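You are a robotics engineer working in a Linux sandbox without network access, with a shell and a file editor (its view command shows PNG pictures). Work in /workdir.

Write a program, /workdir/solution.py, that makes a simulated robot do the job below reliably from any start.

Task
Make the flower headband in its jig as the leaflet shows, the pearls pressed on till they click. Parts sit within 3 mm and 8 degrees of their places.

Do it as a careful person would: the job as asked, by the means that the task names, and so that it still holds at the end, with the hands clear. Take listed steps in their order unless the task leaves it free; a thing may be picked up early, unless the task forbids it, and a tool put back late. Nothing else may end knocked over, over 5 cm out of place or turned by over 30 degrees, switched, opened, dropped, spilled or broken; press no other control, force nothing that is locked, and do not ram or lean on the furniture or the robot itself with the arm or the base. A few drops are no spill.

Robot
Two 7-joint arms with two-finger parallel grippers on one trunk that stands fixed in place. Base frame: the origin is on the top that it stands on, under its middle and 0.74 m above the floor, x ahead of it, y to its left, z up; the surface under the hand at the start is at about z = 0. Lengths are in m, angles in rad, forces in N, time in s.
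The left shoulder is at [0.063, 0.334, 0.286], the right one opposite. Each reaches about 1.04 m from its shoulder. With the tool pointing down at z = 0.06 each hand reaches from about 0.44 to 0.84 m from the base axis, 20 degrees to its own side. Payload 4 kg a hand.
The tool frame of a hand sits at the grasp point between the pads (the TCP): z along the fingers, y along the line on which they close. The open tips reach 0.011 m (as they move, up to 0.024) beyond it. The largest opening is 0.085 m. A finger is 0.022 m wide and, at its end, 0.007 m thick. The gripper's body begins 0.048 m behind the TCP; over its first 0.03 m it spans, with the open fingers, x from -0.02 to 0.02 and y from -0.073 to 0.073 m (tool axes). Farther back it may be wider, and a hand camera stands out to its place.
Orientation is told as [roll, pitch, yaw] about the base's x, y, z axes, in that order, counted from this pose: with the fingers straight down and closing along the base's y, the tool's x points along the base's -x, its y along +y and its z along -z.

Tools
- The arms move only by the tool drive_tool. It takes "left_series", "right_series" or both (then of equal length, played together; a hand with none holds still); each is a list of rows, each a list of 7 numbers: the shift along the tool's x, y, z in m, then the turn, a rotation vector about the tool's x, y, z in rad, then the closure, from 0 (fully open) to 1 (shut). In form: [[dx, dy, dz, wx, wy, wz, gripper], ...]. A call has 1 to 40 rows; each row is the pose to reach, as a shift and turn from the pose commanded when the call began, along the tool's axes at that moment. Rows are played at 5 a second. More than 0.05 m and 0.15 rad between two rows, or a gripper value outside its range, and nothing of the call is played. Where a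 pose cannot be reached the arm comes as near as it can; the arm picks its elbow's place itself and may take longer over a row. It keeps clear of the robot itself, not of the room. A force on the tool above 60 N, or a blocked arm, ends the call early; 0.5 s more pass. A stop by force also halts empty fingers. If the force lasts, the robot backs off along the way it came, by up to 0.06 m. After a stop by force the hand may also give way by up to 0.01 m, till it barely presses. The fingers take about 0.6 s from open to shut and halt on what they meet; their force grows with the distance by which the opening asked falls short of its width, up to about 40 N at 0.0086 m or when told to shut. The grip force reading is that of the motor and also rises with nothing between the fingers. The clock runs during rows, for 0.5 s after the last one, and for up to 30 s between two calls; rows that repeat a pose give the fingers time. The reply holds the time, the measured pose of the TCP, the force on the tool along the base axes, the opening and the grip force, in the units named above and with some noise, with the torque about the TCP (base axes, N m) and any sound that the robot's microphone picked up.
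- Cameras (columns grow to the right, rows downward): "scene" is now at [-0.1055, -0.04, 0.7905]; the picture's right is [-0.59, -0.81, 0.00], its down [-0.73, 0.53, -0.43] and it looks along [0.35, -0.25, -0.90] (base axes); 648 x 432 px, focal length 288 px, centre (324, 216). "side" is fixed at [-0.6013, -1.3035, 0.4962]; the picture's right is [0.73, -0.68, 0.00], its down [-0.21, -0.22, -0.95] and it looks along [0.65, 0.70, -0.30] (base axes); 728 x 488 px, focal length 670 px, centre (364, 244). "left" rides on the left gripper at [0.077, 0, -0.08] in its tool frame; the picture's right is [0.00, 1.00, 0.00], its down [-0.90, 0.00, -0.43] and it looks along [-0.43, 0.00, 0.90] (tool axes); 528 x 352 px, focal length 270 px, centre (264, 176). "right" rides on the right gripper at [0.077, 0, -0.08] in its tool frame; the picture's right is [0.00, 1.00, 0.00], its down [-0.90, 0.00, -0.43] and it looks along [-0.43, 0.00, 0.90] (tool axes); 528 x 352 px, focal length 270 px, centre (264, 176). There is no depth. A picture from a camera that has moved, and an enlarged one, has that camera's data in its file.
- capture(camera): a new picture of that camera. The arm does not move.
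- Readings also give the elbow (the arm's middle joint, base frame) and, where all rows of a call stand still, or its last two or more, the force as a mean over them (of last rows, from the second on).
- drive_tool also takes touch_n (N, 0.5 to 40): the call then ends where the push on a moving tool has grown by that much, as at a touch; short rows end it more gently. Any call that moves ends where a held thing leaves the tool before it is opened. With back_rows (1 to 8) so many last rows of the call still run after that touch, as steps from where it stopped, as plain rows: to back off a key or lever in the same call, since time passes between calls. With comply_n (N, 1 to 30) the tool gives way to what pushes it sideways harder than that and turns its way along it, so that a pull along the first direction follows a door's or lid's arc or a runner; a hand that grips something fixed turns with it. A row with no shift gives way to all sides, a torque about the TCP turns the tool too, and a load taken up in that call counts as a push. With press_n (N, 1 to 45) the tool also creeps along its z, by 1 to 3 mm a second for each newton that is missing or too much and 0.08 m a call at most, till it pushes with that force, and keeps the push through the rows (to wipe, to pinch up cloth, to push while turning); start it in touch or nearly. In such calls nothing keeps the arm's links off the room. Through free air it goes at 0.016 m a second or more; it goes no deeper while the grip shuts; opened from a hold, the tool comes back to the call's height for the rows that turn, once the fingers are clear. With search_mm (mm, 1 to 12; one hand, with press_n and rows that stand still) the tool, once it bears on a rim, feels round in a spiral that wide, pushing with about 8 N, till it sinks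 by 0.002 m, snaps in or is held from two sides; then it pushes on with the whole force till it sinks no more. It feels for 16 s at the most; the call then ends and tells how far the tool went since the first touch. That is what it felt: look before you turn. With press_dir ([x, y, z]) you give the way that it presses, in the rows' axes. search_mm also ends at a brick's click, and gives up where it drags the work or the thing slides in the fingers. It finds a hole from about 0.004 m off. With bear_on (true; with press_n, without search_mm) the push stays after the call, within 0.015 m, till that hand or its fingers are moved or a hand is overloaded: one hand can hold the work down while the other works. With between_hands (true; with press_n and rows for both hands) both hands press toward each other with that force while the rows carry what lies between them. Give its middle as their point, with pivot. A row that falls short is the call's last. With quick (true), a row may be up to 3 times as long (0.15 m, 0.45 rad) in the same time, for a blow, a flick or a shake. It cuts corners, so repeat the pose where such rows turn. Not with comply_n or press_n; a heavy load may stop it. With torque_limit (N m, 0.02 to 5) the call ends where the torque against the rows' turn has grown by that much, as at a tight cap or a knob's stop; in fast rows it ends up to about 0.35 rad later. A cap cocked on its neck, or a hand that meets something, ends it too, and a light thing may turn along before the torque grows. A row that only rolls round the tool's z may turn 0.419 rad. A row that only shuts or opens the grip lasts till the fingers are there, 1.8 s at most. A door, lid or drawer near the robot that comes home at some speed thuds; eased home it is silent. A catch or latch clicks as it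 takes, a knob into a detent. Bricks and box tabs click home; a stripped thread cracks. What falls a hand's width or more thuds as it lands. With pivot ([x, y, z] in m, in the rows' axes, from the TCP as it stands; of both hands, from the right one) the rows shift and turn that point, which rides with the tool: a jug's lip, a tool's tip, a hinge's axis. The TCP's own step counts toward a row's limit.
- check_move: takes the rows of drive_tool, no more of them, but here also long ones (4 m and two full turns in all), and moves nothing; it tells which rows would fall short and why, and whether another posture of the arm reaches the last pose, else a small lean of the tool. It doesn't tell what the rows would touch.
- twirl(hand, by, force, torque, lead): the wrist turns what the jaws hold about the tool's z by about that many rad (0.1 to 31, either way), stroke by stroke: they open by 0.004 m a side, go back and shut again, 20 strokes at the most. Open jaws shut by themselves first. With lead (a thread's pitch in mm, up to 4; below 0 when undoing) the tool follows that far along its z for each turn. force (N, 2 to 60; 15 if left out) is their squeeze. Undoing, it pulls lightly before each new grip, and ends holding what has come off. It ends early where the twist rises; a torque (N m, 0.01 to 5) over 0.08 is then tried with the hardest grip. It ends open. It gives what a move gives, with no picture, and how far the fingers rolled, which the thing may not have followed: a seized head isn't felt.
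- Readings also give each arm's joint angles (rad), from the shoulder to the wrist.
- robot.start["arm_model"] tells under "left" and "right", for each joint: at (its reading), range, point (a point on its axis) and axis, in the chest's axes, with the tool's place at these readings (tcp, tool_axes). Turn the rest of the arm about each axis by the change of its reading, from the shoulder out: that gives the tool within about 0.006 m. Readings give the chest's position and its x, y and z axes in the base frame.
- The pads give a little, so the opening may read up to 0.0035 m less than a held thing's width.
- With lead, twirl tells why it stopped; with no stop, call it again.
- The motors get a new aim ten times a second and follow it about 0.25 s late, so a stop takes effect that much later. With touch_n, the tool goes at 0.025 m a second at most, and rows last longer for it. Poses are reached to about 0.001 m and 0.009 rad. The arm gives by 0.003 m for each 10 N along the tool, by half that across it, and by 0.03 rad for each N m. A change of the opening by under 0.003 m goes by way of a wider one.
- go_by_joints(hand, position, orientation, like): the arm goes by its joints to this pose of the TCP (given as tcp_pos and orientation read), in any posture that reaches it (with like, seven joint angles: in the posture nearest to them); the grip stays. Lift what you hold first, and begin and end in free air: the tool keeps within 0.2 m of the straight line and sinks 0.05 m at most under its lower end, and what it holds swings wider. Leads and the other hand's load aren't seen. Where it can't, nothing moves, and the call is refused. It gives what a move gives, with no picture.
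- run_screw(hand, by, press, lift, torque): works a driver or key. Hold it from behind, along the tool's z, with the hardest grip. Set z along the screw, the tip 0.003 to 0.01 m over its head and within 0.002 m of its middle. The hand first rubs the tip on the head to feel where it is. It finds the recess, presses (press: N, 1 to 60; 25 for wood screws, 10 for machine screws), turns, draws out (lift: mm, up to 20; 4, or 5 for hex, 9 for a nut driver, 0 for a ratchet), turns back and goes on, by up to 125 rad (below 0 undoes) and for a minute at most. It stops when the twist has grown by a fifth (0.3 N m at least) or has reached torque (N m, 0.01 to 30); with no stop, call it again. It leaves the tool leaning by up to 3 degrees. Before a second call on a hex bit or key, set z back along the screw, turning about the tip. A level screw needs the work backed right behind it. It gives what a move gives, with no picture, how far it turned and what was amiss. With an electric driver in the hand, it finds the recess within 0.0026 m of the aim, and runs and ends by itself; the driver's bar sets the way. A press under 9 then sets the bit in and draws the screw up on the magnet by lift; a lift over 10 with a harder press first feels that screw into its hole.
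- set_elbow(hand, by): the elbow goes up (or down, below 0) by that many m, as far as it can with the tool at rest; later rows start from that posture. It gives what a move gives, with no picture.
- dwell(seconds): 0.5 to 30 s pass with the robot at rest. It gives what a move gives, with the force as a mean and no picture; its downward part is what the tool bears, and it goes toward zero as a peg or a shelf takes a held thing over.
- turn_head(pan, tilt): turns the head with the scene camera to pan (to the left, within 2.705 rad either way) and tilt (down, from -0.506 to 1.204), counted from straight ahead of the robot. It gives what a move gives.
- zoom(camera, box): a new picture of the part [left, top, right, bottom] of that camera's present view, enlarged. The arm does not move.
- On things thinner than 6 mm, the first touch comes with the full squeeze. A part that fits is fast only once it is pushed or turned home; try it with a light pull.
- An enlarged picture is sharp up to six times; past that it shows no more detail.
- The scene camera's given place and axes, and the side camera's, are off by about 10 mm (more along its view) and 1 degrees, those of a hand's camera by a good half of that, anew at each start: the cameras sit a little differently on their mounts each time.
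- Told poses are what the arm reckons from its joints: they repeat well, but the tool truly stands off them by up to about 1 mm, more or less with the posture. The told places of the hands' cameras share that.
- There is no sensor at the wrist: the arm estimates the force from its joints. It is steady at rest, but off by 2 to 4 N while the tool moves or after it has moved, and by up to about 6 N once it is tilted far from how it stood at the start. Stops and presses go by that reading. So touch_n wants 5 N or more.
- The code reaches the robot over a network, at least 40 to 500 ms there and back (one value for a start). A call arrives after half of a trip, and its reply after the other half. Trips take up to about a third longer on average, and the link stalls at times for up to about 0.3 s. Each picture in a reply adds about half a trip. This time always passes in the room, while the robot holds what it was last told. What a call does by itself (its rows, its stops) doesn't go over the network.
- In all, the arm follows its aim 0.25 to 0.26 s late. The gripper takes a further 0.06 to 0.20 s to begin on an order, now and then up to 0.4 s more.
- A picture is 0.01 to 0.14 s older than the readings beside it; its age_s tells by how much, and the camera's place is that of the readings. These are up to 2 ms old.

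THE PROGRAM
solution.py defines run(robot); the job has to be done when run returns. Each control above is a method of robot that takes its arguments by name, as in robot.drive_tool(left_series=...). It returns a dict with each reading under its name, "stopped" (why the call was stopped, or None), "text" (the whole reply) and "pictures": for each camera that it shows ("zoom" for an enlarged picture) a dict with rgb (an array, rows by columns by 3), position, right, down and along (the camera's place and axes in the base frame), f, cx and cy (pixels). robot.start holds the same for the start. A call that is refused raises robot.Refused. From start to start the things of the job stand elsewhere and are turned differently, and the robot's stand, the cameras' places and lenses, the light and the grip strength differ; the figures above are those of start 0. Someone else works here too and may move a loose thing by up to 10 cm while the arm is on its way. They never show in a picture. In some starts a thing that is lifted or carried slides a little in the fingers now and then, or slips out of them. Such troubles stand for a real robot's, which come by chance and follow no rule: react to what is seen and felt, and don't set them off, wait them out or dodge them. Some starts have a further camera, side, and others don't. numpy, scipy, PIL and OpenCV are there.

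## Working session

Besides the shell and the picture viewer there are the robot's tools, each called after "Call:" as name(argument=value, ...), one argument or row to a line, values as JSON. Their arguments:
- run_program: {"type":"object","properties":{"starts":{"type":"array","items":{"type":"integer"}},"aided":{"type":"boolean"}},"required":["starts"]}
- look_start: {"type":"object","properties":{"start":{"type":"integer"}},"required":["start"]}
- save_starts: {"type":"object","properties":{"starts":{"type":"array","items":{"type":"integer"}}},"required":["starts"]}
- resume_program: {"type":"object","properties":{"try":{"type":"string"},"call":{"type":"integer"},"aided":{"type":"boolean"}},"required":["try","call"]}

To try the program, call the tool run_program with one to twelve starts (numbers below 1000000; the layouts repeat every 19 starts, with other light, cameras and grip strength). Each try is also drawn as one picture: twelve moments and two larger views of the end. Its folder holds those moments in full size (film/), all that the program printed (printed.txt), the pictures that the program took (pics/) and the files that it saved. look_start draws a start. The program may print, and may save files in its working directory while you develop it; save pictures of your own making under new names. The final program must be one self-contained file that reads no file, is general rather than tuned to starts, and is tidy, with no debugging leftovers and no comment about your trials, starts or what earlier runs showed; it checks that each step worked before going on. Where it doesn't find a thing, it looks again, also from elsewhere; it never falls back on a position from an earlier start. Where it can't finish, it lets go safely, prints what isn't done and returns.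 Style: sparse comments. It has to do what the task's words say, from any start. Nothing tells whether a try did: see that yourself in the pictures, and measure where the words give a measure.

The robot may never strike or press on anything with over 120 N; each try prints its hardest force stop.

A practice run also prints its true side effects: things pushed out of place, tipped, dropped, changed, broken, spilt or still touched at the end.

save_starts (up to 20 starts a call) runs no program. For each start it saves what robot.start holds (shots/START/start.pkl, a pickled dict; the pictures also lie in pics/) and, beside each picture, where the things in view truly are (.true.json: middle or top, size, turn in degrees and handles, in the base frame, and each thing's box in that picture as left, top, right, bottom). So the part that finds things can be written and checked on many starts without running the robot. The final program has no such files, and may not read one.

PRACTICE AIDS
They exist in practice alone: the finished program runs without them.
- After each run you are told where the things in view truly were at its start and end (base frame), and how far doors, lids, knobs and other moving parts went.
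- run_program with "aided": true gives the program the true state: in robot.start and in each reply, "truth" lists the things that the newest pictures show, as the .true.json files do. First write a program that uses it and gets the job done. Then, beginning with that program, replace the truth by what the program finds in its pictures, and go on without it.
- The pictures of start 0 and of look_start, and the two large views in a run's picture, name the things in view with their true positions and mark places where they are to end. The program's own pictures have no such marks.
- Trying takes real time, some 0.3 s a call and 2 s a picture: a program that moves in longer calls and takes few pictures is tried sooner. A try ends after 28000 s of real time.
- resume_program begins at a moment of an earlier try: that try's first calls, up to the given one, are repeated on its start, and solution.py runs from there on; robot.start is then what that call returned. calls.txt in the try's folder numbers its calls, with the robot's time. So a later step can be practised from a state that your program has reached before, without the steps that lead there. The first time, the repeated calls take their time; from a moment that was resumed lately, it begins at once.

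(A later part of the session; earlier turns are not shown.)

View /workdir/dev/a.png

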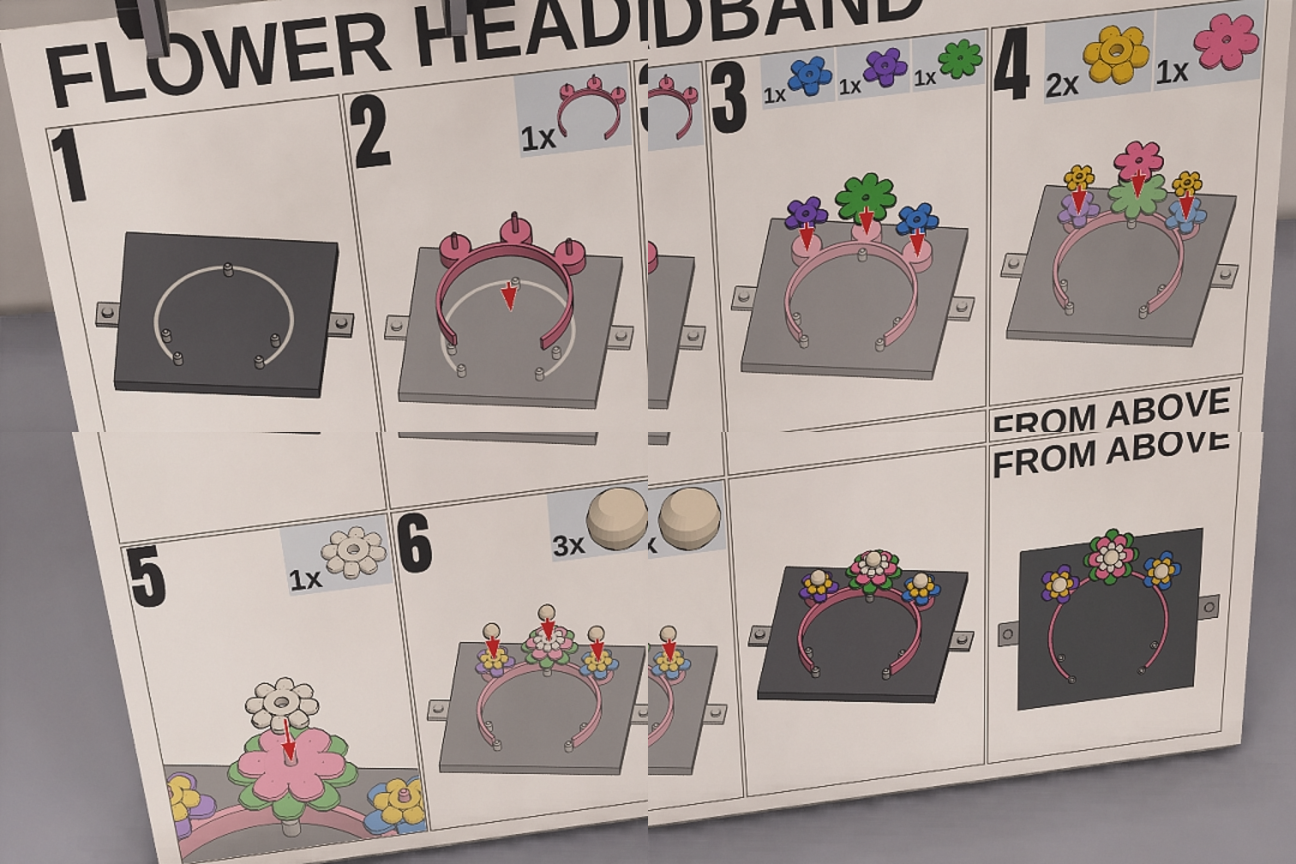

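View /workdir/dev/b.png

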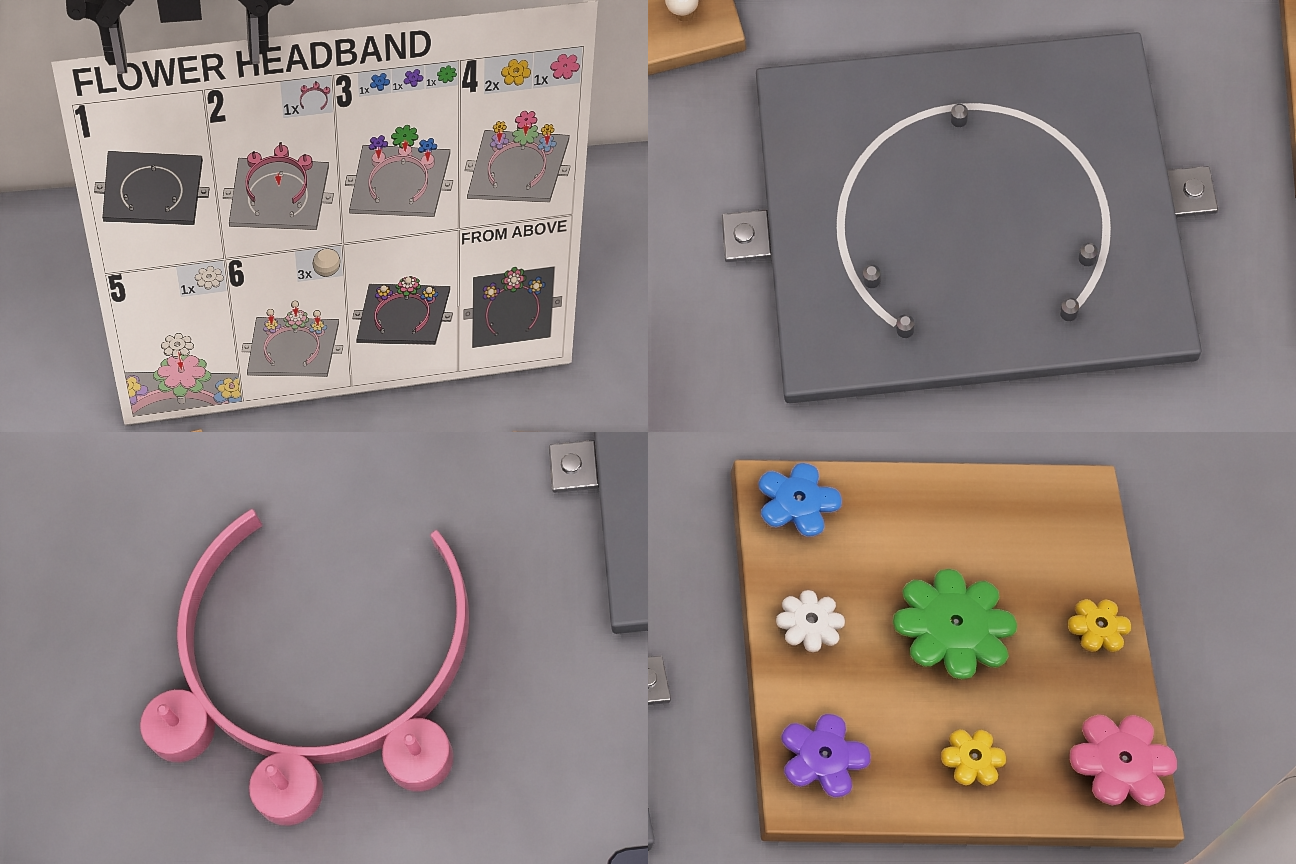

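```bash
cd /workdir; cat > dev/lib0.py <<'EOF'
import numpy as np, pickle, time
from scipy.spatial.transform import Rotation as Rot
DOWN = np.diag([-1., 1., -1.])
def R_of(rpy): return Rot.from_euler('xyz', rpy).as_matrix() @ DOWN
def rpy_of(R): return Rot.from_matrix(R @ DOWN).as_euler('xyz')
def Rdown(yaw, pitch=0.):
    return Rot.from_euler('z', yaw).as_matrix() @ Rot.from_euler('y', pitch).as_matrix() @ DOWN
class Bot:
    def __init__(s, robot):
        s.r = robot; s.last = dict(robot.start); s.grip = {'left':0., 'right':0.}; s.log=[]
    def upd(s, r):
        for k,v in r.items():
            s.last[k]=v
        return r
    def pose(s, h): return np.array(s.last[h+'_tcp_pos']), R_of(s.last[h+'_orientation'])
    def rows(s, h, p, R, step=.03, astep=.12, g=None):
        p0,R0 = s.pose(h)
        d = R0.T @ (np.array(p)-p0); w = Rot.from_matrix(R0.T@R).as_rotvec()
        n = int(max(1, np.ceil(np.linalg.norm(d)/step), np.ceil(np.linalg.norm(w)/astep)))
        if g is not None: s.grip[h]=g
        return [[*map(float,d*k/n), *map(float,w*k/n), s.grip[h]] for k in range(1,n+1)]
    def move(s, h, p, R=None, step=.03, g=None, hold=0, verbose=True, **kw):
        if R is None: R = s.pose(h)[1]
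        rows = s.rows(h,p,R,step,g=g)
        rows += [rows[-1]]*hold
        t=time.time()
        r = s.upd(s.r.drive_tool(**{h+'_series':rows[:40]}, **kw))
        if verbose:
            q,Q = s.pose(h)
            print(f"move {h} t={r['time_s']} real={time.time()-t:.1f} n={len(rows)} err={np.round((q-p)*1000,1)} aerr={np.round(Rot.from_matrix(Q@R.T).as_rotvec(),3)} F={r[h+'_ft_force']} w={r[h+'_width']} gf={r[h+'_finger_force']} stop={r['stopped']} pics={list(r['pictures'])} q={r[h+'_joint angles']}")
        return r
    def cap(s, cam, tag=None):
        r = s.r.capture(camera=cam); p = r['pictures'][cam]; s.upd(r)
        s.log.append((tag,cam,p,dict((k,v) for k,v in s.last.items() if k!='pictures')))
        return p
    def zoom(s, cam, box, tag=None):
        r = s.r.zoom(camera=cam, box=[float(b) for b in box]); p = r['pictures']['zoom']
        s.log.append((tag,cam,p,dict((k,v) for k,v in s.last.items() if k!='pictures')))
        return p
    def zoom_at(s, cam, X, half, tag=None):
        p,R = s.pose(cam)
        c = R.T@(np.array(X)-p) - np.array([.077,0,-.08])
        v = np.array([c[1], c@np.array([-.9025,0,-.4305]), c@np.array([-.4305,0,.9025])])
        f = s.r.start['pictures'][cam]['f'] if cam in s.r.start.get('pictures',{}) else 270
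        u = np.array([264,176])+f*v[:2]/v[2]; hh = min(175,f*half/v[2]); hw = hh*1.5
        u = np.clip(u,[hw,hh],[528-hw,352-hh])
        return s.zoom(cam,[u[0]-hw,u[1]-hh,u[0]+hw,u[1]+hh],tag)
    def save(s): pickle.dump(s.log, open('log.pkl','wb'))
EOF
cat > solution.py <<'EOF'
import sys; sys.path.insert(0,'/workdir/dev')
from lib0 import *
def run(robot):
    b = Bot(robot)
    r = b.move('left',[.36,.25,.30]); print(r['text'])
    r = b.move('right',[.34,-.25,.30])
    J = np.array([.30,-.06,.01])
    for yaw,z,off in [(0,.14,.04),(np.pi/2,.14,.03),(np.pi,.14,.0),(0,.08,.0)]:
        p = J+np.array([np.cos(yaw),np.sin(yaw),0])*off; p[2]=z
        if yaw==0 and z<.1: b.move('right',[*J[:2],.14],Rdown(np.pi/2))
        r=b.move('right',p,Rdown(yaw)); b.move('right',p,Rdown(yaw))
        t=time.time(); b.cap('right','jig'); print('cap',time.time()-t)
        t=time.time(); b.zoom_at('right',J,.08,'jigz'); print('zoom',time.time()-t)
    b.move('right',[.33,-.17,.2],Rdown(0))
    b.move('right',[.36,-.22,.17],Rdown(0,-.8))
    b.cap('right','leaf')
    print(robot.check_move(right_series=[[0,0,0.3,0,0,0,0],[0.3,0,0.3,0,0,0,0]]))
    b.save()
EOF
```

```text
(no output)
```

Call:
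run_program(
  starts=[1],
)

```text
start 1: the program ran to its end; ended at 32 s after 23 calls; force stops 0; side effects: none; picture: runs/003_start1/film.png
truly, at the start (base frame, m): headband middle [0.192, 0.153, 0.019], turned 77.0 degrees; leaf ring middle [0.284, -0.327, 0.023], turned -97.0 degrees; large petal ring middle [0.207, -0.386, 0.023], turned -97.0 degrees; small petal ring middle [0.293, -0.26, 0.023], turned -97.0 degrees; medium petal ring middle [0.225, -0.251, 0.023], turned -97.0 degrees; small petal ring middle [0.276, -0.395, 0.023], turned -97.0 degrees; medium petal ring middle [0.359, -0.268, 0.023], turned -97.0 degrees; small petal ring middle [0.216, -0.319, 0.023], turned -97.0 degrees; snap pearl middle [0.381, 0.151, 0.027], turned 100.0 degrees; snap pearl middle [0.39, 0.101, 0.027], turned 100.0 degrees; snap pearl middle [0.399, 0.052, 0.027], turned 100.0 degrees; leaflet middle [0.549, -0.103, 0.133], turned -87.0 degrees; pearl board middle [0.39, 0.101, 0.012], turned -80.0 degrees; petal board middle [0.281, -0.327, 0.013], turned -97.0 degrees
truly, at the end (base frame, m): headband middle [0.192, 0.153, 0.019], turned 77.0 degrees; leaf ring middle [0.284, -0.327, 0.023], turned -97.0 degrees; large petal ring middle [0.207, -0.386, 0.023], turned -97.0 degrees; small petal ring middle [0.293, -0.26, 0.023], turned -97.0 degrees; medium petal ring middle [0.225, -0.251, 0.023], turned -97.0 degrees; small petal ring middle [0.276, -0.395, 0.023], turned -97.0 degrees; medium petal ring middle [0.359, -0.268, 0.023], turned -97.0 degrees; small petal ring middle [0.216, -0.319, 0.023], turned -97.0 degrees; snap pearl middle [0.381, 0.151, 0.027], turned 100.0 degrees; snap pearl middle [0.39, 0.101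, 0.027], turned 100.0 degrees; snap pearl middle [0.399, 0.052, 0.027], turned 100.0 degrees; petal board middle [0.281, -0.327, 0.013], turned -97.0 degrees; leaflet middle [0.549, -0.103, 0.133], turned -87.0 degrees; screw finial middle [0.382, 0.415, 0.03], turned 90.0 degrees; barrel bead middle [0.334, 0.415, 0.028], turned -90.0 degrees; spacer bead middle [0.286, 0.415, 0.024], turned -90.0 degrees
1.648, 0.906, 1.529, 1.976, -0.955, 1.297, -2.916]
move right t=8.6 real=0.7 n=1 err=[ 0.5 -0.5  0.3] aerr=[ 0.004  0.001 -0.   ] F=[-0.5, 0.9, -0.8] w=0.0851 gf=0.0 stop=None pics=[] q=[1.642, 0.902, 1.529, 1.979, -0.956, 1.293, -2.908]
cap 1.184014081954956
zoom 0.8125576972961426
move right t=12.7 real=2.6 n=14 err=[-0.1 -0.5  0.3] aerr=[0.002 0.    0.003] F=[-1.3, 1.0, 0.1] w=0.0851 gf=0.1 stop=None pics=[] q=[1.693, 0.642, 1.201, 1.995, -0.719, 1.014, -1.71]
move right t=13.8 real=1.3 n=1 err=[ 0.6 -0.1 -0.3] aerr=[ 0.002 -0.002 -0.001] F=[-1.1, 0.3, 0.2] w=0.0851 gf=0.1 stop=None pics=[] q=[1.691, 0.646, 1.199, 1.993, -0.721, 1.014, -1.712]
cap 0.7745926380157471
zoom 0.8000364303588867
move right t=17.9 real=2.6 n=14 err=[-0.5  1.1  0.1] aerr=[-0.007  0.003 -0.002] F=[-0.8, 0.7, 0.2] w=0.0851 gf=0.0 stop=None pics=[] q=[1.419, 0.431, 0.768, 2.047, -0.401, 0.824, -0.417]
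move right t=18.8 real=1.3 n=1 err=[-0.3 -1.2  0.1] aerr=[ 0.002  0.002 -0.004] F=[-0.1, 0.9, 0.7] w=0.0851 gf=0.0 stop=None pics=[] q=[1.426, 0.428, 0.787, 2.059, -0.417, 0.817, -0.394]
cap 0.7243432998657227
zoom 0.575160026550293
move right t=23.0 real=2.6 n=14 err=[-0.1  0.4  0.2] aerr=[ 0.003 -0.005  0.   ] F=[-1.0, -0.4, -0.5] w=0.0851 gf=0.1 stop=None pics=[] q=[1.684, 0.602, 1.229, 2.068, -0.705, 0.97, -1.649]
move right t=26.7 real=3.6 n=14 err=[ 0.1  0.  -0.1] aerr=[-0.005  0.002  0.   ] F=[-0.4, 1.1, -0.5] w=0.0851 gf=0.1 stop=None pics=[] q=[1.7, 0.953, 1.417, 2.129, -1.079, 1.147, -2.871]
move right t=27.6 real=0.7 n=1 err=[ 0.5 -0.2  0.2] aerr=[0.004 0.002 0.002] F=[-1.1, 1.1, -0.1] w=0.0851 gf=0.2 stop=None pics=[] q=[1.696, 0.948, 1.415, 2.136, -1.086, 1.141, -2.857]
cap 0.8066284656524658
zoom 0.7116184234619141
move right t=30.2 real=1.7 n=6 err=[-0.8 -0.2 -0.1] aerr=[ 0.003 -0.002  0.002] F=[-1.1, 1.0, -0.7] w=0.0851 gf=0.0 stop=None pics=[] q=[1.649, 0.677, 1.744, 2.108, -0.71, 1.258, -2.742]
move right t=31.9 real=1.4 n=7 err=[-11.4  19.   11.7] aerr=[ 0.     0.294 -0.003] F=[-0.6, 0.4, 1.2] w=0.0851 gf=0.0 stop=None pics=[] q=[2.021, 0.703, 2.005, 2.529, -1.101, 0.663, -2.405]
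{'stopped': None, 'text': 'right hand would fall short: row 1, 2 (row 1: joint 4, 6 at its end (1 is at the shoulder); short by 0.28 m and 0.0 rad; another posture of the arm reaches the last pose)', 'right hand would fall short': 'row 1, 2 (row 1: joint 4, 6 at its end (1 is at the shoulder); short by 0.28 m and 0.0 rad; another posture of the arm reaches the last pose)', 'pictures': {}}
```

```bash
cd /workdir; head -24 runs/003_start1/printed.txt | cut -c1-260; cat > dev/mont.py <<'EOF'
import sys,pickle,cv2,numpy as np
def mont(ims,out,cols=3,size=None):
    size=size or ims[0].shape[1::-1]
    ims=[cv2.resize(np.ascontiguousarray(i),size,interpolation=cv2.INTER_AREA) for i in ims]
    while len(ims)%cols: ims.append(ims[0]*0)
    cv2.imwrite(out,np.vstack([np.hstack(ims[i:i+cols]) for i in range(0,len(ims),cols)])[:,:,::-1])
if __name__=='__main__':
    L=pickle.load(open(sys.argv[1]+'/log.pkl','rb'))
    idx=eval(sys.argv[2]) if len(sys.argv)>2 else range(len(L))
    ims=[]
    for i in idx:
        im=L[i][2]['rgb'].copy(); cv2.putText(im,f'{i} {L[i][0]}',(3,18),0,.6,(255,0,0),2); ims.append(im)
    mont(ims,'dev/a.png',int(sys.argv[3]) if len(sys.argv)>3 else 3, eval(sys.argv[4]) if len(sys.argv)>4 else None)
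EOF
python3 dev/mont.py runs/003_start1
```

```text
move left t=2.9 real=2.1 n=11 err=[ 0.1  0.3 -0.1] aerr=[-0.002 -0.003 -0.   ] F=[0.1, 0.7, 0.0] w=0.0851 gf=0.1 stop=None pics=[] q=[-0.003, 0.031, -0.265, 1.854, 0.007, 1.251, 2.878]
time_s: 2.9
left_tcp_pos: [0.3601, 0.2503, 0.2999]
left_orientation: [-0.002, -0.005, 0.0]
left_ft_force: [0.1, 0.7, 0.0]
left_moment: [0.01, -0.28, -0.21]
left_width: 0.0851
left_finger_force: 0.1
left_joint angles: [-0.003, 0.031, -0.265, 1.854, 0.007, 1.251, 2.878]
left_elbow: [0.0718, 0.3359, 0.706]
right_tcp_pos: [0.4891, -0.4057, 0.3438]
right_orientation: [0.0, -0.002, 0.002]
right_ft_force: [-0.5, -0.1, -0.8]
right_moment: [0.02, -0.08, 0.12]
right_width: 0.0851
right_finger_force: 0.1
right_joint angles: [0.586, 0.468, 1.232, 1.414, -0.44, 1.562, -2.527]
right_elbow: [0.228, -0.23, 0.6589]
left joints allow a turn about the tool's z of: [0.175, -5.934]
chest position: [0.0, -0.0001, 0.2858]
chest axes: [[1.0, 0.0, 0.0], [0.0, 1.0, 0.0], [0.0, 0.0, 1.0]]
head pan, tilt: [-0.093, 1.124]
move right t=5.2 real=1.5 n=8 err=[-0.7  0.2 -0.1] aerr=[-0.003 -0.003 -0.   ] F=[-0.2, 0.8, -0.3] w=0.0851 gf=0.2 stop=None pics=[] q=[1.7, 0.468, 1.984, 1.936, -0.429, 1.417, -2.744]
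move right t=7.7 real=2.5 n=9 err=[-0.3  1.   0.1] aerr=[-0.002  0.002  0.   ] F=[0.4, -0.5, 0.4] w=0.0851 gf=0.1 stop=None pics=[] q=[1.648, 0.906, 1.529, 1.976, -0.955, 1.297, -2.916]
```

View /workdir/dev/a.png

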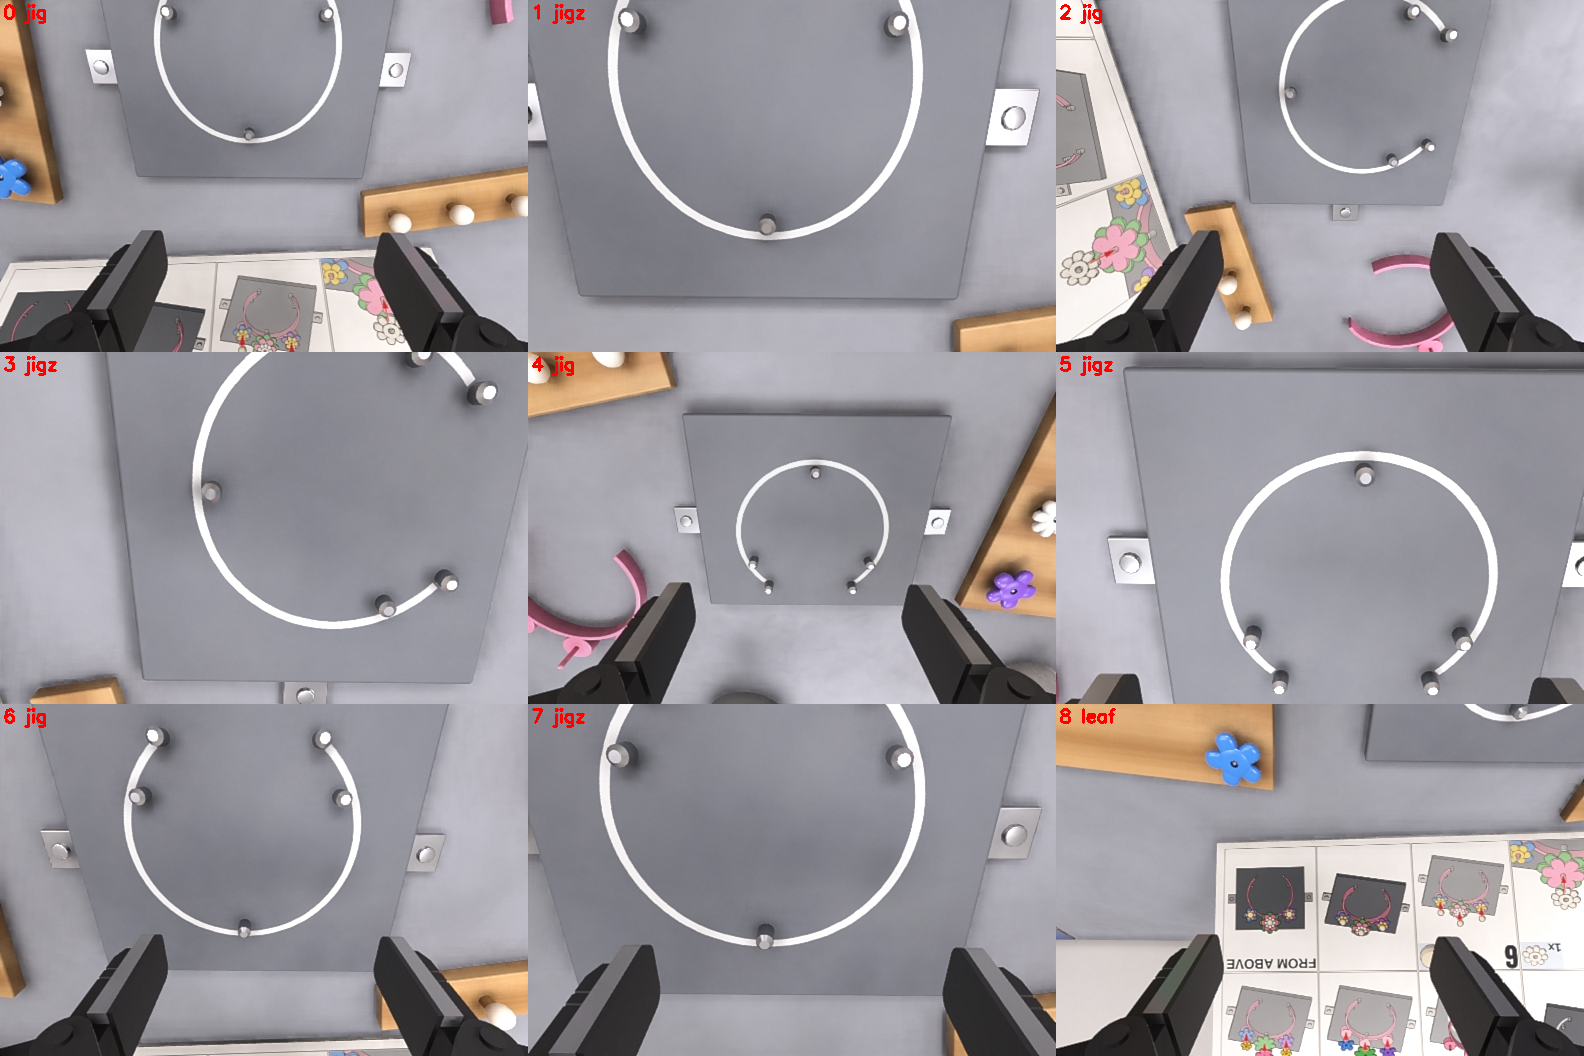

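```bash
cd /workdir; python3 - <<'EOF'
s=open('dev/lib0.py').read()
s=s.replace("s.log=[]\n","s.log=[]; s.cmd={h:s.pose(h) for h in ('left','right')}\n")
s=s.replace("""        p0,R0 = s.pose(h)
        d = R0.T""","""        p0,R0 = s.cmd[h]
        d = R0.T""")
s=s.replace("if R is None: R = s.pose(h)[1]","if R is None: R = s.cmd[h][1]")
s=s.replace("        if verbose:\n","        s.cmd[h]=s.pose(h) if r['stopped'] else (np.array(p,float),R)\n        if verbose:\n")
open('dev/lib0.py','w').write(s)
EOF
cat > solution.py <<'EOF'
import sys; sys.path.insert(0,'/workdir/dev')
from lib0 import *
def dw(b,h,t=.5):
    r=b.upd(b.r.dwell(seconds=t)); q,Q=b.pose(h); p,R=b.cmd[h]
    print('  dwell',r['time_s'],np.round((q-p)*1000,1),np.round(Rot.from_matrix(Q@R.T).as_rotvec(),3),r[h+'_ft_force'],r[h+'_joint angles'])
def run(robot):
    b = Bot(robot)
    b.move('left',[.36,.25,.30])
    b.move('right',[.34,-.25,.30])
    b.move('right',[.40,-.23,.17],Rdown(0,-.3))
    b.cap('right','leaf')
    b.zoom_at('right',[.49,-.25,.06],.05,'above')
    b.zoom_at('right',[.49,-.15,.06],.05,'done')
    b.zoom_at('right',[.48,-.25,.04],.025,'above')
    b.move('right',[.35,-.3,.17],Rdown(0))
    b.move('right',[.30,-.32,.17],Rdown(np.pi/2))
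    for k in range(3): dw(b,'right')
    b.cap('right','rings')
    for p in [[.293,-.26,.06],[.2935,-.26,.06],[.294,-.26,.06],[.2945,-.26,.06],[.2945,-.2605,.06],[.2945,-.261,.06],[.2945,-.261,.05]]:
        b.move('right',p); dw(b,'right')
    b.cap('right','white'); b.zoom_at('right',[.293,-.26,.023],.02,'white')
    b.zoom_at('right',[.284,-.327,.023],.03,'green')
    b.move('right',[.3,-.26,.2])
    b.zoom('side',[300,280,600,480],'side')
    b.move('left',[.36,.15,.15],Rdown(-np.pi/2)); dw(b,'left')
    b.move('left',[.39,.1,.06]); dw(b,'left')
    b.cap('left','pearl'); b.zoom_at('left',[.39,.101,.023],.018,'pearl')
    b.move('left',[.33,.1,.15]); 
    b.move('left',[.22,.12,.12],Rdown(-np.pi/2)); dw(b,'left')
    b.cap('left','band')
    b.move('left',[.16,.10,.08],Rdown(-np.pi/2)); dw(b,'left')
    b.cap('left','band');  b.zoom_at('left',[.14,.14,.02],.03,'pad')
    b.save()
EOF
```

```text
(no output)
```

Call:
run_program(
  starts=[1],
  aided=true,
)

```text
start 1: the program ran to its end; ended at 52 s after 46 calls; force stops 0; side effects: none; picture: runs/004_start1/film.png
truly, at the start (base frame, m): headband middle [0.192, 0.153, 0.019], turned 77.0 degrees; leaf ring middle [0.284, -0.327, 0.023], turned -97.0 degrees; large petal ring middle [0.207, -0.386, 0.023], turned -97.0 degrees; small petal ring middle [0.293, -0.26, 0.023], turned -97.0 degrees; medium petal ring middle [0.225, -0.251, 0.023], turned -97.0 degrees; small petal ring middle [0.276, -0.395, 0.023], turned -97.0 degrees; medium petal ring middle [0.359, -0.268, 0.023], turned -97.0 degrees; small petal ring middle [0.216, -0.319, 0.023], turned -97.0 degrees; snap pearl middle [0.381, 0.151, 0.027], turned 100.0 degrees; snap pearl middle [0.39, 0.101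, 0.027], turned 100.0 degrees; snap pearl middle [0.399, 0.052, 0.027], turned 100.0 degrees; leaflet middle [0.549, -0.103, 0.133], turned -87.0 degrees; pearl board middle [0.39, 0.101, 0.012], turned -80.0 degrees; petal board middle [0.281, -0.327, 0.013], turned -97.0 degrees
truly, at the end (base frame, m): headband middle [0.192, 0.153, 0.019], turned 77.0 degrees; leaf ring middle [0.284, -0.327, 0.023], turned -97.0 degrees; large petal ring middle [0.207, -0.386, 0.023], turned -97.0 degrees; small petal ring middle [0.293, -0.26, 0.023], turned -97.0 degrees; medium petal ring middle [0.225, -0.251, 0.023], turned -97.0 degrees; small petal ring middle [0.276, -0.395, 0.023], turned -97.0 degrees; medium petal ring middle [0.359, -0.268, 0.023], turned -97.0 degrees; small petal ring middle [0.216, -0.319, 0.023], turned -97.0 degrees; snap pearl middle [0.381, 0.151, 0.027], turned 100.0 degrees; snap pearl middle [0.39, 0.101, 0.027], turned 100.0 degrees; snap pearl middle [0.399, 0.052, 0.027], turned 100.0 degrees; petal board middle [0.281, -0.327, 0.013], turned -97.0 degrees; pearl board middle [0.39, 0.101, 0.012], turned -80.0 degrees; leaflet middle [0.549, -0.103, 0.133], turned -87.0 degrees; round bead middle [0.238, 0.415, 0.028], turned -90.0 degrees; spacer bead middle [0.286, 0.415, 0.024], turned -90.0 degrees
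ight t=27.4 real=0.7 n=1 err=[-0.1  0.4  0.2] aerr=[-0.002  0.002  0.   ] F=[-1.3, 0.1, -0.4] w=0.0851 gf=0.1 stop=None pics=[] q=[0.836, 0.466, 0.728, 2.499, -0.84, 0.412, -0.937]
  dwell 28.6 [-0.1  0.4  0.2] [-0.002  0.002  0.   ] [-1.5, -0.1, 0.2] [0.836, 0.466, 0.728, 2.499, -0.84, 0.412, -0.937]
move right t=29.5 real=0.8 n=1 err=[-0.4 -0.5  0.2] aerr=[-0.002  0.002  0.   ] F=[-1.1, 0.8, 1.0] w=0.0851 gf=0.2 stop=None pics=[] q=[0.831, 0.466, 0.726, 2.501, -0.841, 0.412, -0.934]
  dwell 30.7 [-0.3 -0.1  0.1] [-0.002  0.002  0.   ] [-0.6, 0.4, 0.8] [0.833, 0.466, 0.728, 2.501, -0.841, 0.412, -0.935]
move right t=31.6 real=0.6 n=1 err=[-0.1  0.  -0.3] aerr=[-0.003  0.004  0.   ] F=[0.1, 0.6, 1.5] w=0.0851 gf=0.0 stop=None pics=[] q=[0.777, 0.496, 0.654, 2.508, -0.918, 0.37, -0.867]
  dwell 32.8 [0.  0.3 0.2] [-0.002  0.002  0.   ] [-0.4, 1.2, 1.0] [0.777, 0.494, 0.654, 2.508, -0.92, 0.37, -0.867]
move right t=35.8 real=1.2 n=6 err=[ 0.4 -0.1  0.1] aerr=[-0.     0.002  0.   ] F=[-0.2, 0.9, 0.4] w=0.0851 gf=0.0 stop=None pics=[] q=[1.583, -0.049, 1.299, 2.262, 0.059, 0.894, -1.894]
move left t=39.9 real=2.1 n=14 err=[-0.4 -0.3  0.2] aerr=[ 0.     0.005 -0.002] F=[-1.2, -0.7, -1.1] w=0.0851 gf=0.0 stop=None pics=[] q=[-0.335, 1.012, -1.625, 2.025, 1.035, 1.379, 3.063]
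  dwell 41.1 [-0.2 -0.2 -0.1] [0.004 0.004 0.002] [-0.5, -0.9, -1.5] [-0.333, 1.009, -1.62, 2.025, 1.035, 1.377, 3.06]
move left t=42.6 real=1.3 n=4 err=[ 0.1 -0.4  0. ] aerr=[ 0.005  0.005 -0.   ] F=[0.2, -0.9, 0.0] w=0.0851 gf=0.0 stop=None pics=[] q=[-0.147, 1.173, -1.4, 1.951, 1.244, 1.281, 2.991]
  dwell 43.8 [ 0.  -0.4  0.1] [0.004 0.004 0.002] [0.5, -1.4, -0.2] [-0.148, 1.173, -1.401, 1.955, 1.246, 1.279, 2.988]
move left t=45.9 real=1.0 n=4 err=[ 0.3 -0.3  0.8] aerr=[0.    0.    0.002] F=[1.7, -0.8, -1.9] w=0.0851 gf=0.0 stop=None pics=[] q=[-0.168, 0.988, -1.595, 2.011, 1.025, 1.354, 2.92]
move left t=47.4 real=0.9 n=4 err=[ 0.   0.7 -0.4] aerr=[ 0.003 -0.002 -0.   ] F=[0.8, -1.1, -2.3] w=0.0851 gf=0.0 stop=None pics=[] q=[-0.047, 0.894, -1.593, 2.321, 1.026, 1.147, 2.552]
  dwell 48.6 [ 0.4  0.3 -0.3] [0.002 0.003 0.002] [0.3, -2.1, -2.8] [-0.052, 0.899, -1.595, 2.316, 1.025, 1.148, 2.559]
move left t=50.2 real=0.7 n=3 err=[-0.3  0.1  0.4] aerr=[0.003 0.002 0.002] F=[1.5, -0.5, -1.0] w=0.0851 gf=0.1 stop=None pics=[] q=[0.258, 0.89, -1.428, 2.41, 1.152, 0.998, 2.22]
  dwell 51.4 [0.  0.2 0.6] [ 0.002  0.005 -0.   ] [2.1, -0.4, -1.1] [0.253, 0.892, -1.429, 2.41, 1.15, 0.997, 2.225]
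```

```bash
cd /workdir; head -20 runs/004_start1/printed.txt | cut -c1-200; python3 dev/mont.py runs/004_start1 "range(1,13)"
```

```text
move left t=2.9 real=1.6 n=11 err=[-0.1  0.4  0. ] aerr=[-0.002 -0.002 -0.   ] F=[0.1, 0.8, -0.6] w=0.0851 gf=0.0 stop=None pics=[] q=[-0.003, 0.031, -0.265, 1.854, 0.007, 1.253, 2.878]
move right t=5.3 real=1.6 n=8 err=[-0.3 -0.2  0. ] aerr=[-0.002 -0.002 -0.   ] F=[-0.5, 0.6, -0.8] w=0.0851 gf=0.1 stop=None pics=[] q=[1.695, 0.468, 1.981, 1.934, -0.431, 1.419, -2.742]
move right t=7.1 real=1.6 n=5 err=[-0.2  0.  -0.2] aerr=[-0.     0.003  0.002] F=[-0.4, -0.6, 0.7] w=0.0851 gf=0.1 stop=None pics=[] q=[1.534, 0.525, 1.609, 2.306, -0.864, 0.716, -2.51]
move right t=9.6 real=0.9 n=3 err=[-0.9 -0.1 -0.2] aerr=[ 0.002 -0.002  0.002] F=[-1.2, 0.2, 0.1] w=0.0851 gf=0.0 stop=None pics=[] q=[1.225, 0.506, 1.559, 2.222, -0.614, 1.007, -2.447]
move right t=13.2 real=2.0 n=14 err=[ 0.1 -0.3  0.2] aerr=[-0.001  0.002  0.001] F=[-1.3, 0.0, -0.3] w=0.0851 gf=0.0 stop=None pics=[] q=[1.215, 0.077, 1.272, 2.347, -0.103, 0.775, -1.438]
  dwell 14.4 [ 0.1 -0.3  0.2] [-0.001  0.002  0.   ] [-1.0, -0.2, 0.0] [1.215, 0.077, 1.272, 2.347, -0.103, 0.775, -1.44]
  dwell 15.7 [ 0.1 -0.3  0.2] [-0.001  0.002  0.   ] [-1.1, -0.2, -0.4] [1.215, 0.077, 1.272, 2.347, -0.103, 0.775, -1.44]
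  dwell 16.8 [ 0.1 -0.3  0.2] [-0.001  0.002  0.   ] [-0.7, -0.1, -0.6] [1.215, 0.077, 1.272, 2.347, -0.103, 0.775, -1.44]
move right t=18.8 real=1.4 n=5 err=[-0.3 -0.1 -0.3] aerr=[-0.005  0.003  0.   ] F=[0.0, 0.5, 0.8] w=0.0851 gf=0.1 stop=None pics=[] q=[0.845, 0.468, 0.731, 2.503, -0.838, 0.412, -0.946]
  dwell 20.1 [-0.7 -0.1  0.1] [-0.002  0.002  0.   ] [-0.5, 0.4, 0.2] [0.84, 0.464, 0.726, 2.506, -0.843, 0.408, -0.937]
move right t=21.0 real=0.8 n=1 err=[-0.3 -0.3  0.1] aerr=[-0.002  0.002  0.   ] F=[-1.2, 0.2, -0.2] w=0.0851 gf=0.1 stop=None pics=[] q=[0.838, 0.466, 0.728, 2.503, -0.841, 0.41, -0.939]
  dwell 22.2 [-0.3 -0.2  0.1] [-0.002  0.002  0.   ] [-1.2, 0.0, -0.2] [0.838, 0.466, 0.728, 2.503, -0.841, 0.41, -0.937]
move right t=23.1 real=0.6 n=1 err=[-0.8 -0.2  0.1] aerr=[-0.002  0.002  0.   ] F=[-1.3, 0.0, -0.3] w=0.0851 gf=0.1 stop=None pics=[] q=[0.838, 0.466, 0.728, 2.503, -0.841, 0.41, -0.937]
  dwell 24.4 [-0.8 -0.2  0.1] [-0.002  0.002  0.   ] [-1.4, -0.2, -0.1] [0.838, 0.466, 0.728, 2.503, -0.841, 0.41, -0.937]
move right t=25.3 real=1.2 n=1 err=[-0.1 -0.2  0.2] aerr=[-0.002  0.002  0.   ] F=[-1.1, -0.1, 0.4] w=0.0851 gf=0.1 stop=None pics=[] q=[0.836, 0.466, 0.728, 2.499, -0.84, 0.412, -0.939]
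  dwell 26.5 [-0.1 -0.1  0.3] [-0.002  0.002  0.   ] [-1.4, -0.5, -0.1] [0.836, 0.466, 0.728, 2.499, -0.84, 0.412, -0.937]
move right t=27.4 real=0.7 n=1 err=[-0.1  0.4  0.2] aerr=[-0.002  0.002  0.   ] F=[-1.3, 0.1, -0.4] w=0.0851 gf=0.1 stop=None pics=[] q=[0.836, 0.466, 0.728, 2.499, -0.84, 0.412, -0.937]
  dwell 28.6 [-0.1  0.4  0.2] [-0.002  0.002  0.   ] [-1.5, -0.1, 0.2] [0.836, 0.466, 0.728, 2.499, -0.84, 0.412, -0.937]
move right t=29.5 real=0.8 n=1 err=[-0.4 -0.5  0.2] aerr=[-0.002  0.002  0.   ] F=[-1.1, 0.8, 1.0] w=0.0851 gf=0.2 stop=None pics=[] q=[0.831, 0.466, 0.726, 2.501, -0.841, 0.412, -0.934]
  dwell 30.7 [-0.3 -0.1  0.1] [-0.002  0.002  0.   ] [-0.6, 0.4, 0.8] [0.833, 0.466, 0.728, 2.501, -0.841, 0.412, -0.935]
```

View /workdir/dev/a.png

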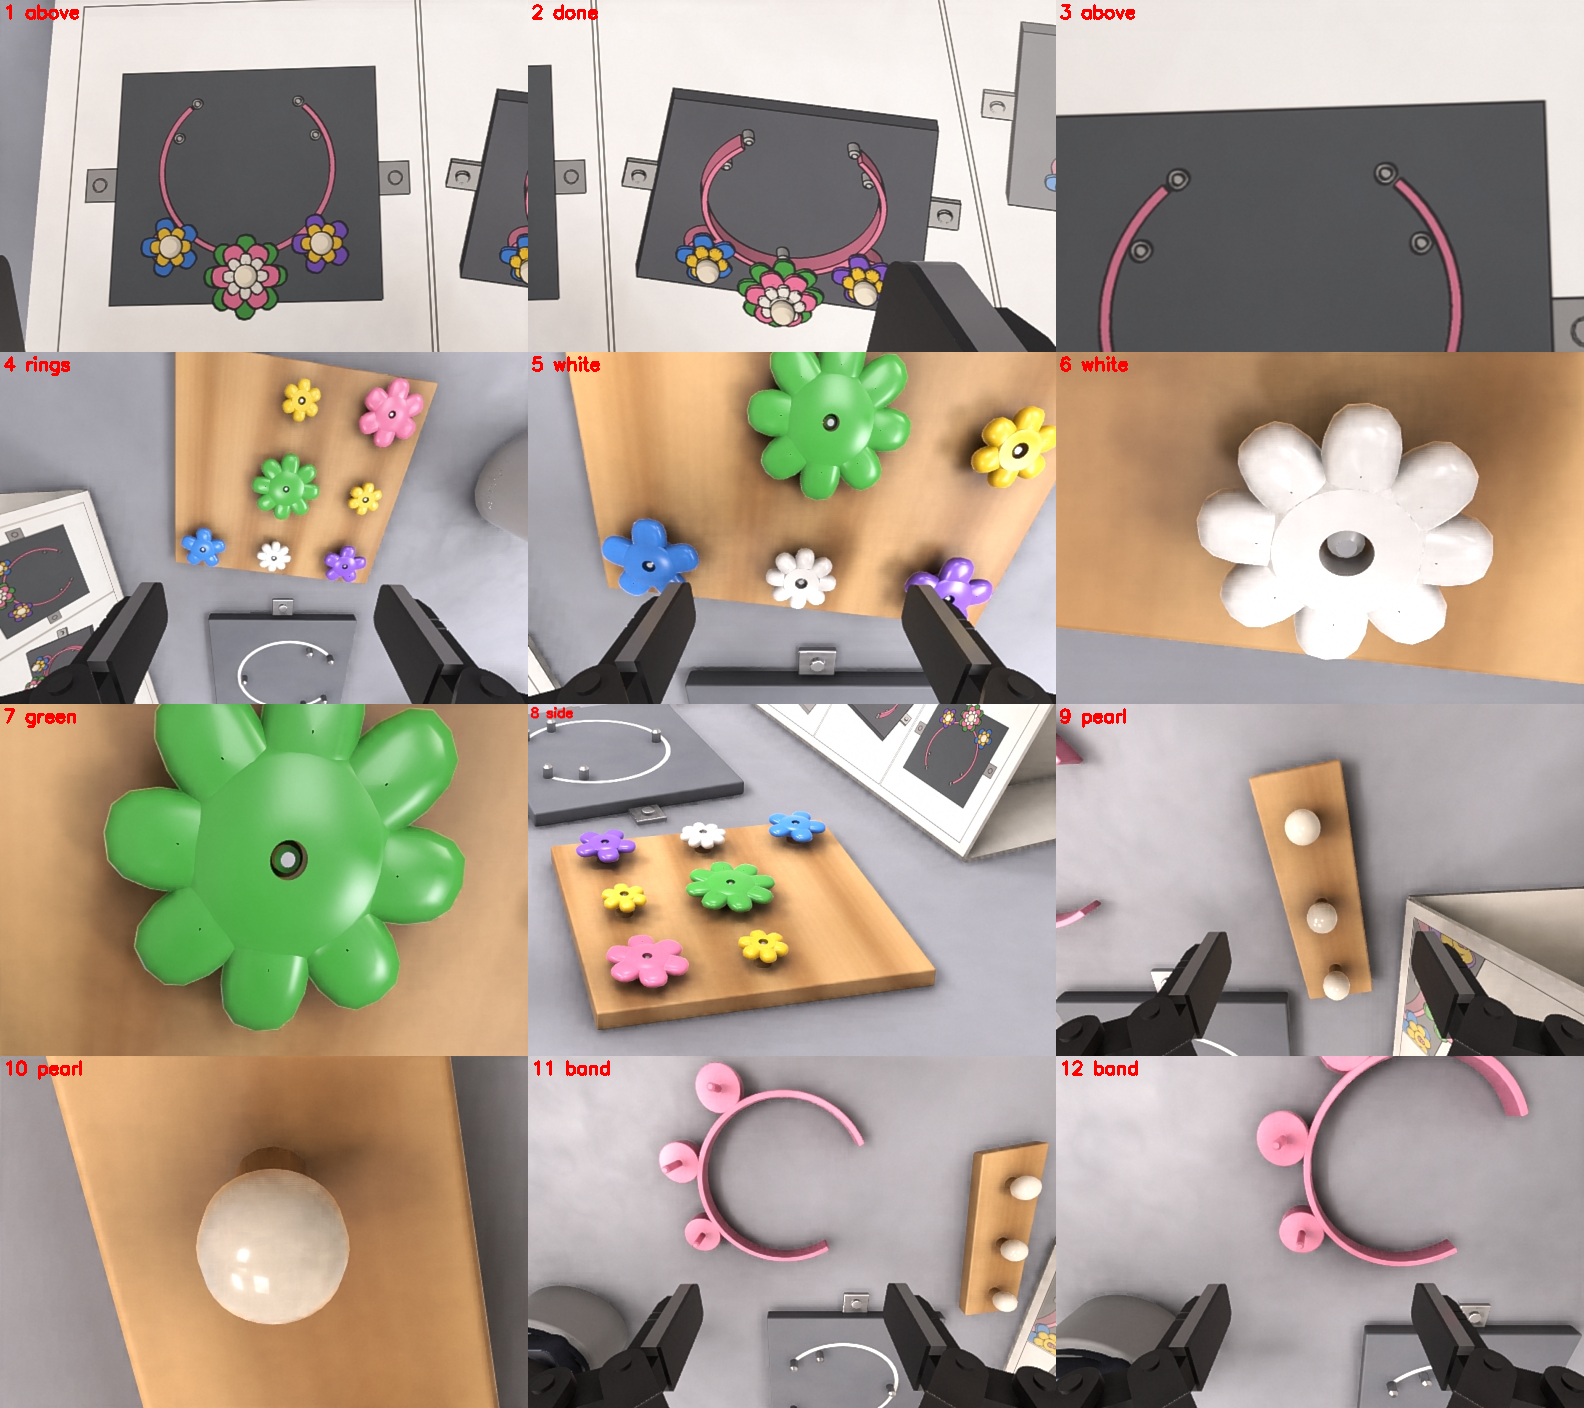

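```bash
cd /workdir; cat > dev/geo.py <<'EOF'
import numpy as np, cv2, pickle, sys
from scipy.spatial.transform import Rotation as Rot
from scipy.optimize import least_squares
from scipy.ndimage import map_coordinates
sys.path.insert(0,'/workdir/dev')
from lib0 import R_of
from mont import mont
def cam(p, d=None):
    R=np.array([p['right'],p['down'],p['along']]).T
    U,_,V=np.linalg.svd(R); R=U@V
    c=np.array(p['position'],float)
    if d is not None:
        c=c+R@d[:3]; R=R@Rot.from_rotvec(d[3:]).as_matrix()
    return c,R
def proj(p,X,d=None):
    c,R=cam(p,d); v=(np.asarray(X)-c)@R
    return v[...,:2]/v[...,2:]*p['f']+[p['cx']-.5,p['cy']-.5]
def ray(p,u,d=None):
    c,R=cam(p,d); u=np.asarray(u,float)
    v=np.concatenate([(u-[p['cx']-.5,p['cy']-.5])/p['f'],np.ones(u.shape[:-1]+(1,))],-1)@R.T
    return c,v
def back(p,u,z,d=None):
    c,v=ray(p,u,d); return c+v*((z-c[2])/v[...,2:])
def ortho(p,centre,half,res,z,d=None,yaw=0):
    n=int(2*half/res); a=(np.arange(n)-(n-1)/2)*res
    gx,gy=np.meshgrid(a,-a); c,s=np.cos(yaw),np.sin(yaw)
    X=np.stack([centre[0]+c*gx-s*gy,centre[1]+s*gx+c*gy,0*gx+z],-1)
    u=proj(p,X,d).astype(np.float32)
    return cv2.remap(p['rgb'],u[...,0],u[...,1],cv2.INTER_CUBIC)
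EOF
cat > dev/t1.py <<'EOF'
from geo import *
L=pickle.load(open('runs/003_start1/log.pkl','rb'))[:8]
for t,c,p,r in L[:8:2]:
    cc,R=cam(p); T=R_of(r['right_orientation']); print(T.T@(cc-r['right_tcp_pos']), np.round(T.T@R,4).T.ravel(), p['f'],p['position'],p['along'])
pts=[]
from scipy import ndimage as ni
for t,c,p,r in L:
    g=p['rgb'].astype(float).mean(2)
    m=g>205; lab,n=ni.label(m); 
    best=None
    ys,xs=np.nonzero(m); X=back(p,np.c_[xs,ys],.012)
    rr=np.hypot(X[:,0]-.305,X[:,1]+.062); k=(rr<.075)&(rr>.04)
    P=X[k,:2]
    f=least_squares(lambda a:np.hypot(*(P-a[:2]).T)-a[2],[.305,-.062,.06],loss='cauchy',f_scale=.002)
    a=f.x; 
    ang=np.radians(np.arange(-105,106,2.)); s=np.linspace(-.005,.005,101)
    XX=np.stack([a[0]+(a[2]+s[None])*np.cos(ang)[:,None],a[1]+(a[2]+s[None])*np.sin(ang)[:,None],np.full((len(ang),101),.012)],-1)
    u=proj(p,XX); v=map_coordinates(g,[u[...,1],u[...,0]],order=1,cval=np.nan)
    bg=np.maximum(v[:,:15].mean(1),v[:,-15:].mean(1)); w=np.clip(v-bg[:,None]-10,0,None)
    ok=np.isfinite(v).all(1)&(abs(ang)>.15)&(v.max(1)-bg>50)
    cu=(u*w[...,None]).sum(1)/w.sum(1)[:,None]
    print(t,a,ok.sum(),np.median((v[ok]>(v[ok].max(1)+bg[ok])[:,None]/2).sum(1))*.1)
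    pts.append(cu[ok])
def res(x,ell=True):
    out=[]
    for (t,c,p,r),u in zip(L,pts):
        X=back(p,u,x[9],x[:6]); d=X[:,:2]-x[6:8]; a=np.arctan2(d[:,1],d[:,0])
        out.append((np.hypot(*d.T)-x[8]-x[10]*np.cos(2*a))*1000)
    return out
for z in (.010,.012,.014):
  f=least_squares(lambda x:np.r_[np.concatenate(res(x)),(x[9]-z)*1e5],[0,0,0,0,0,0,.305,-.062,.06,.012,0],x_scale=.001)
  print(np.round(f.x*1000,2),[round(float(np.sqrt((r**2).mean())),3) for r in res(f.x)])
f=least_squares(lambda x:np.r_[np.concatenate(res(x)),(x[9]-.012)*1e5],[0,0,0,0,0,0,.305,-.062,.06,.012,0],x_scale=.001)
np.save('dev/cal003.npy',f.x)
mont([ortho(L[i][2],f.x[6:8],.13,.0004,.012,f.x[:6],-np.pi/2) for i in (0,4,6)],'dev/a.png',3)
EOF
PYTHONPATH=dev python3 dev/t1.py
```

```text
Traceback (most recent call last):
  File "/workdir/dev/t1.py", line 1, in <module>
    from geo import *
  File "/workdir/dev/geo.py", line 1, in <module>
    import numpy as np, cv2, pickle, sys
ModuleNotFoundError: No module named 'cv2'
```

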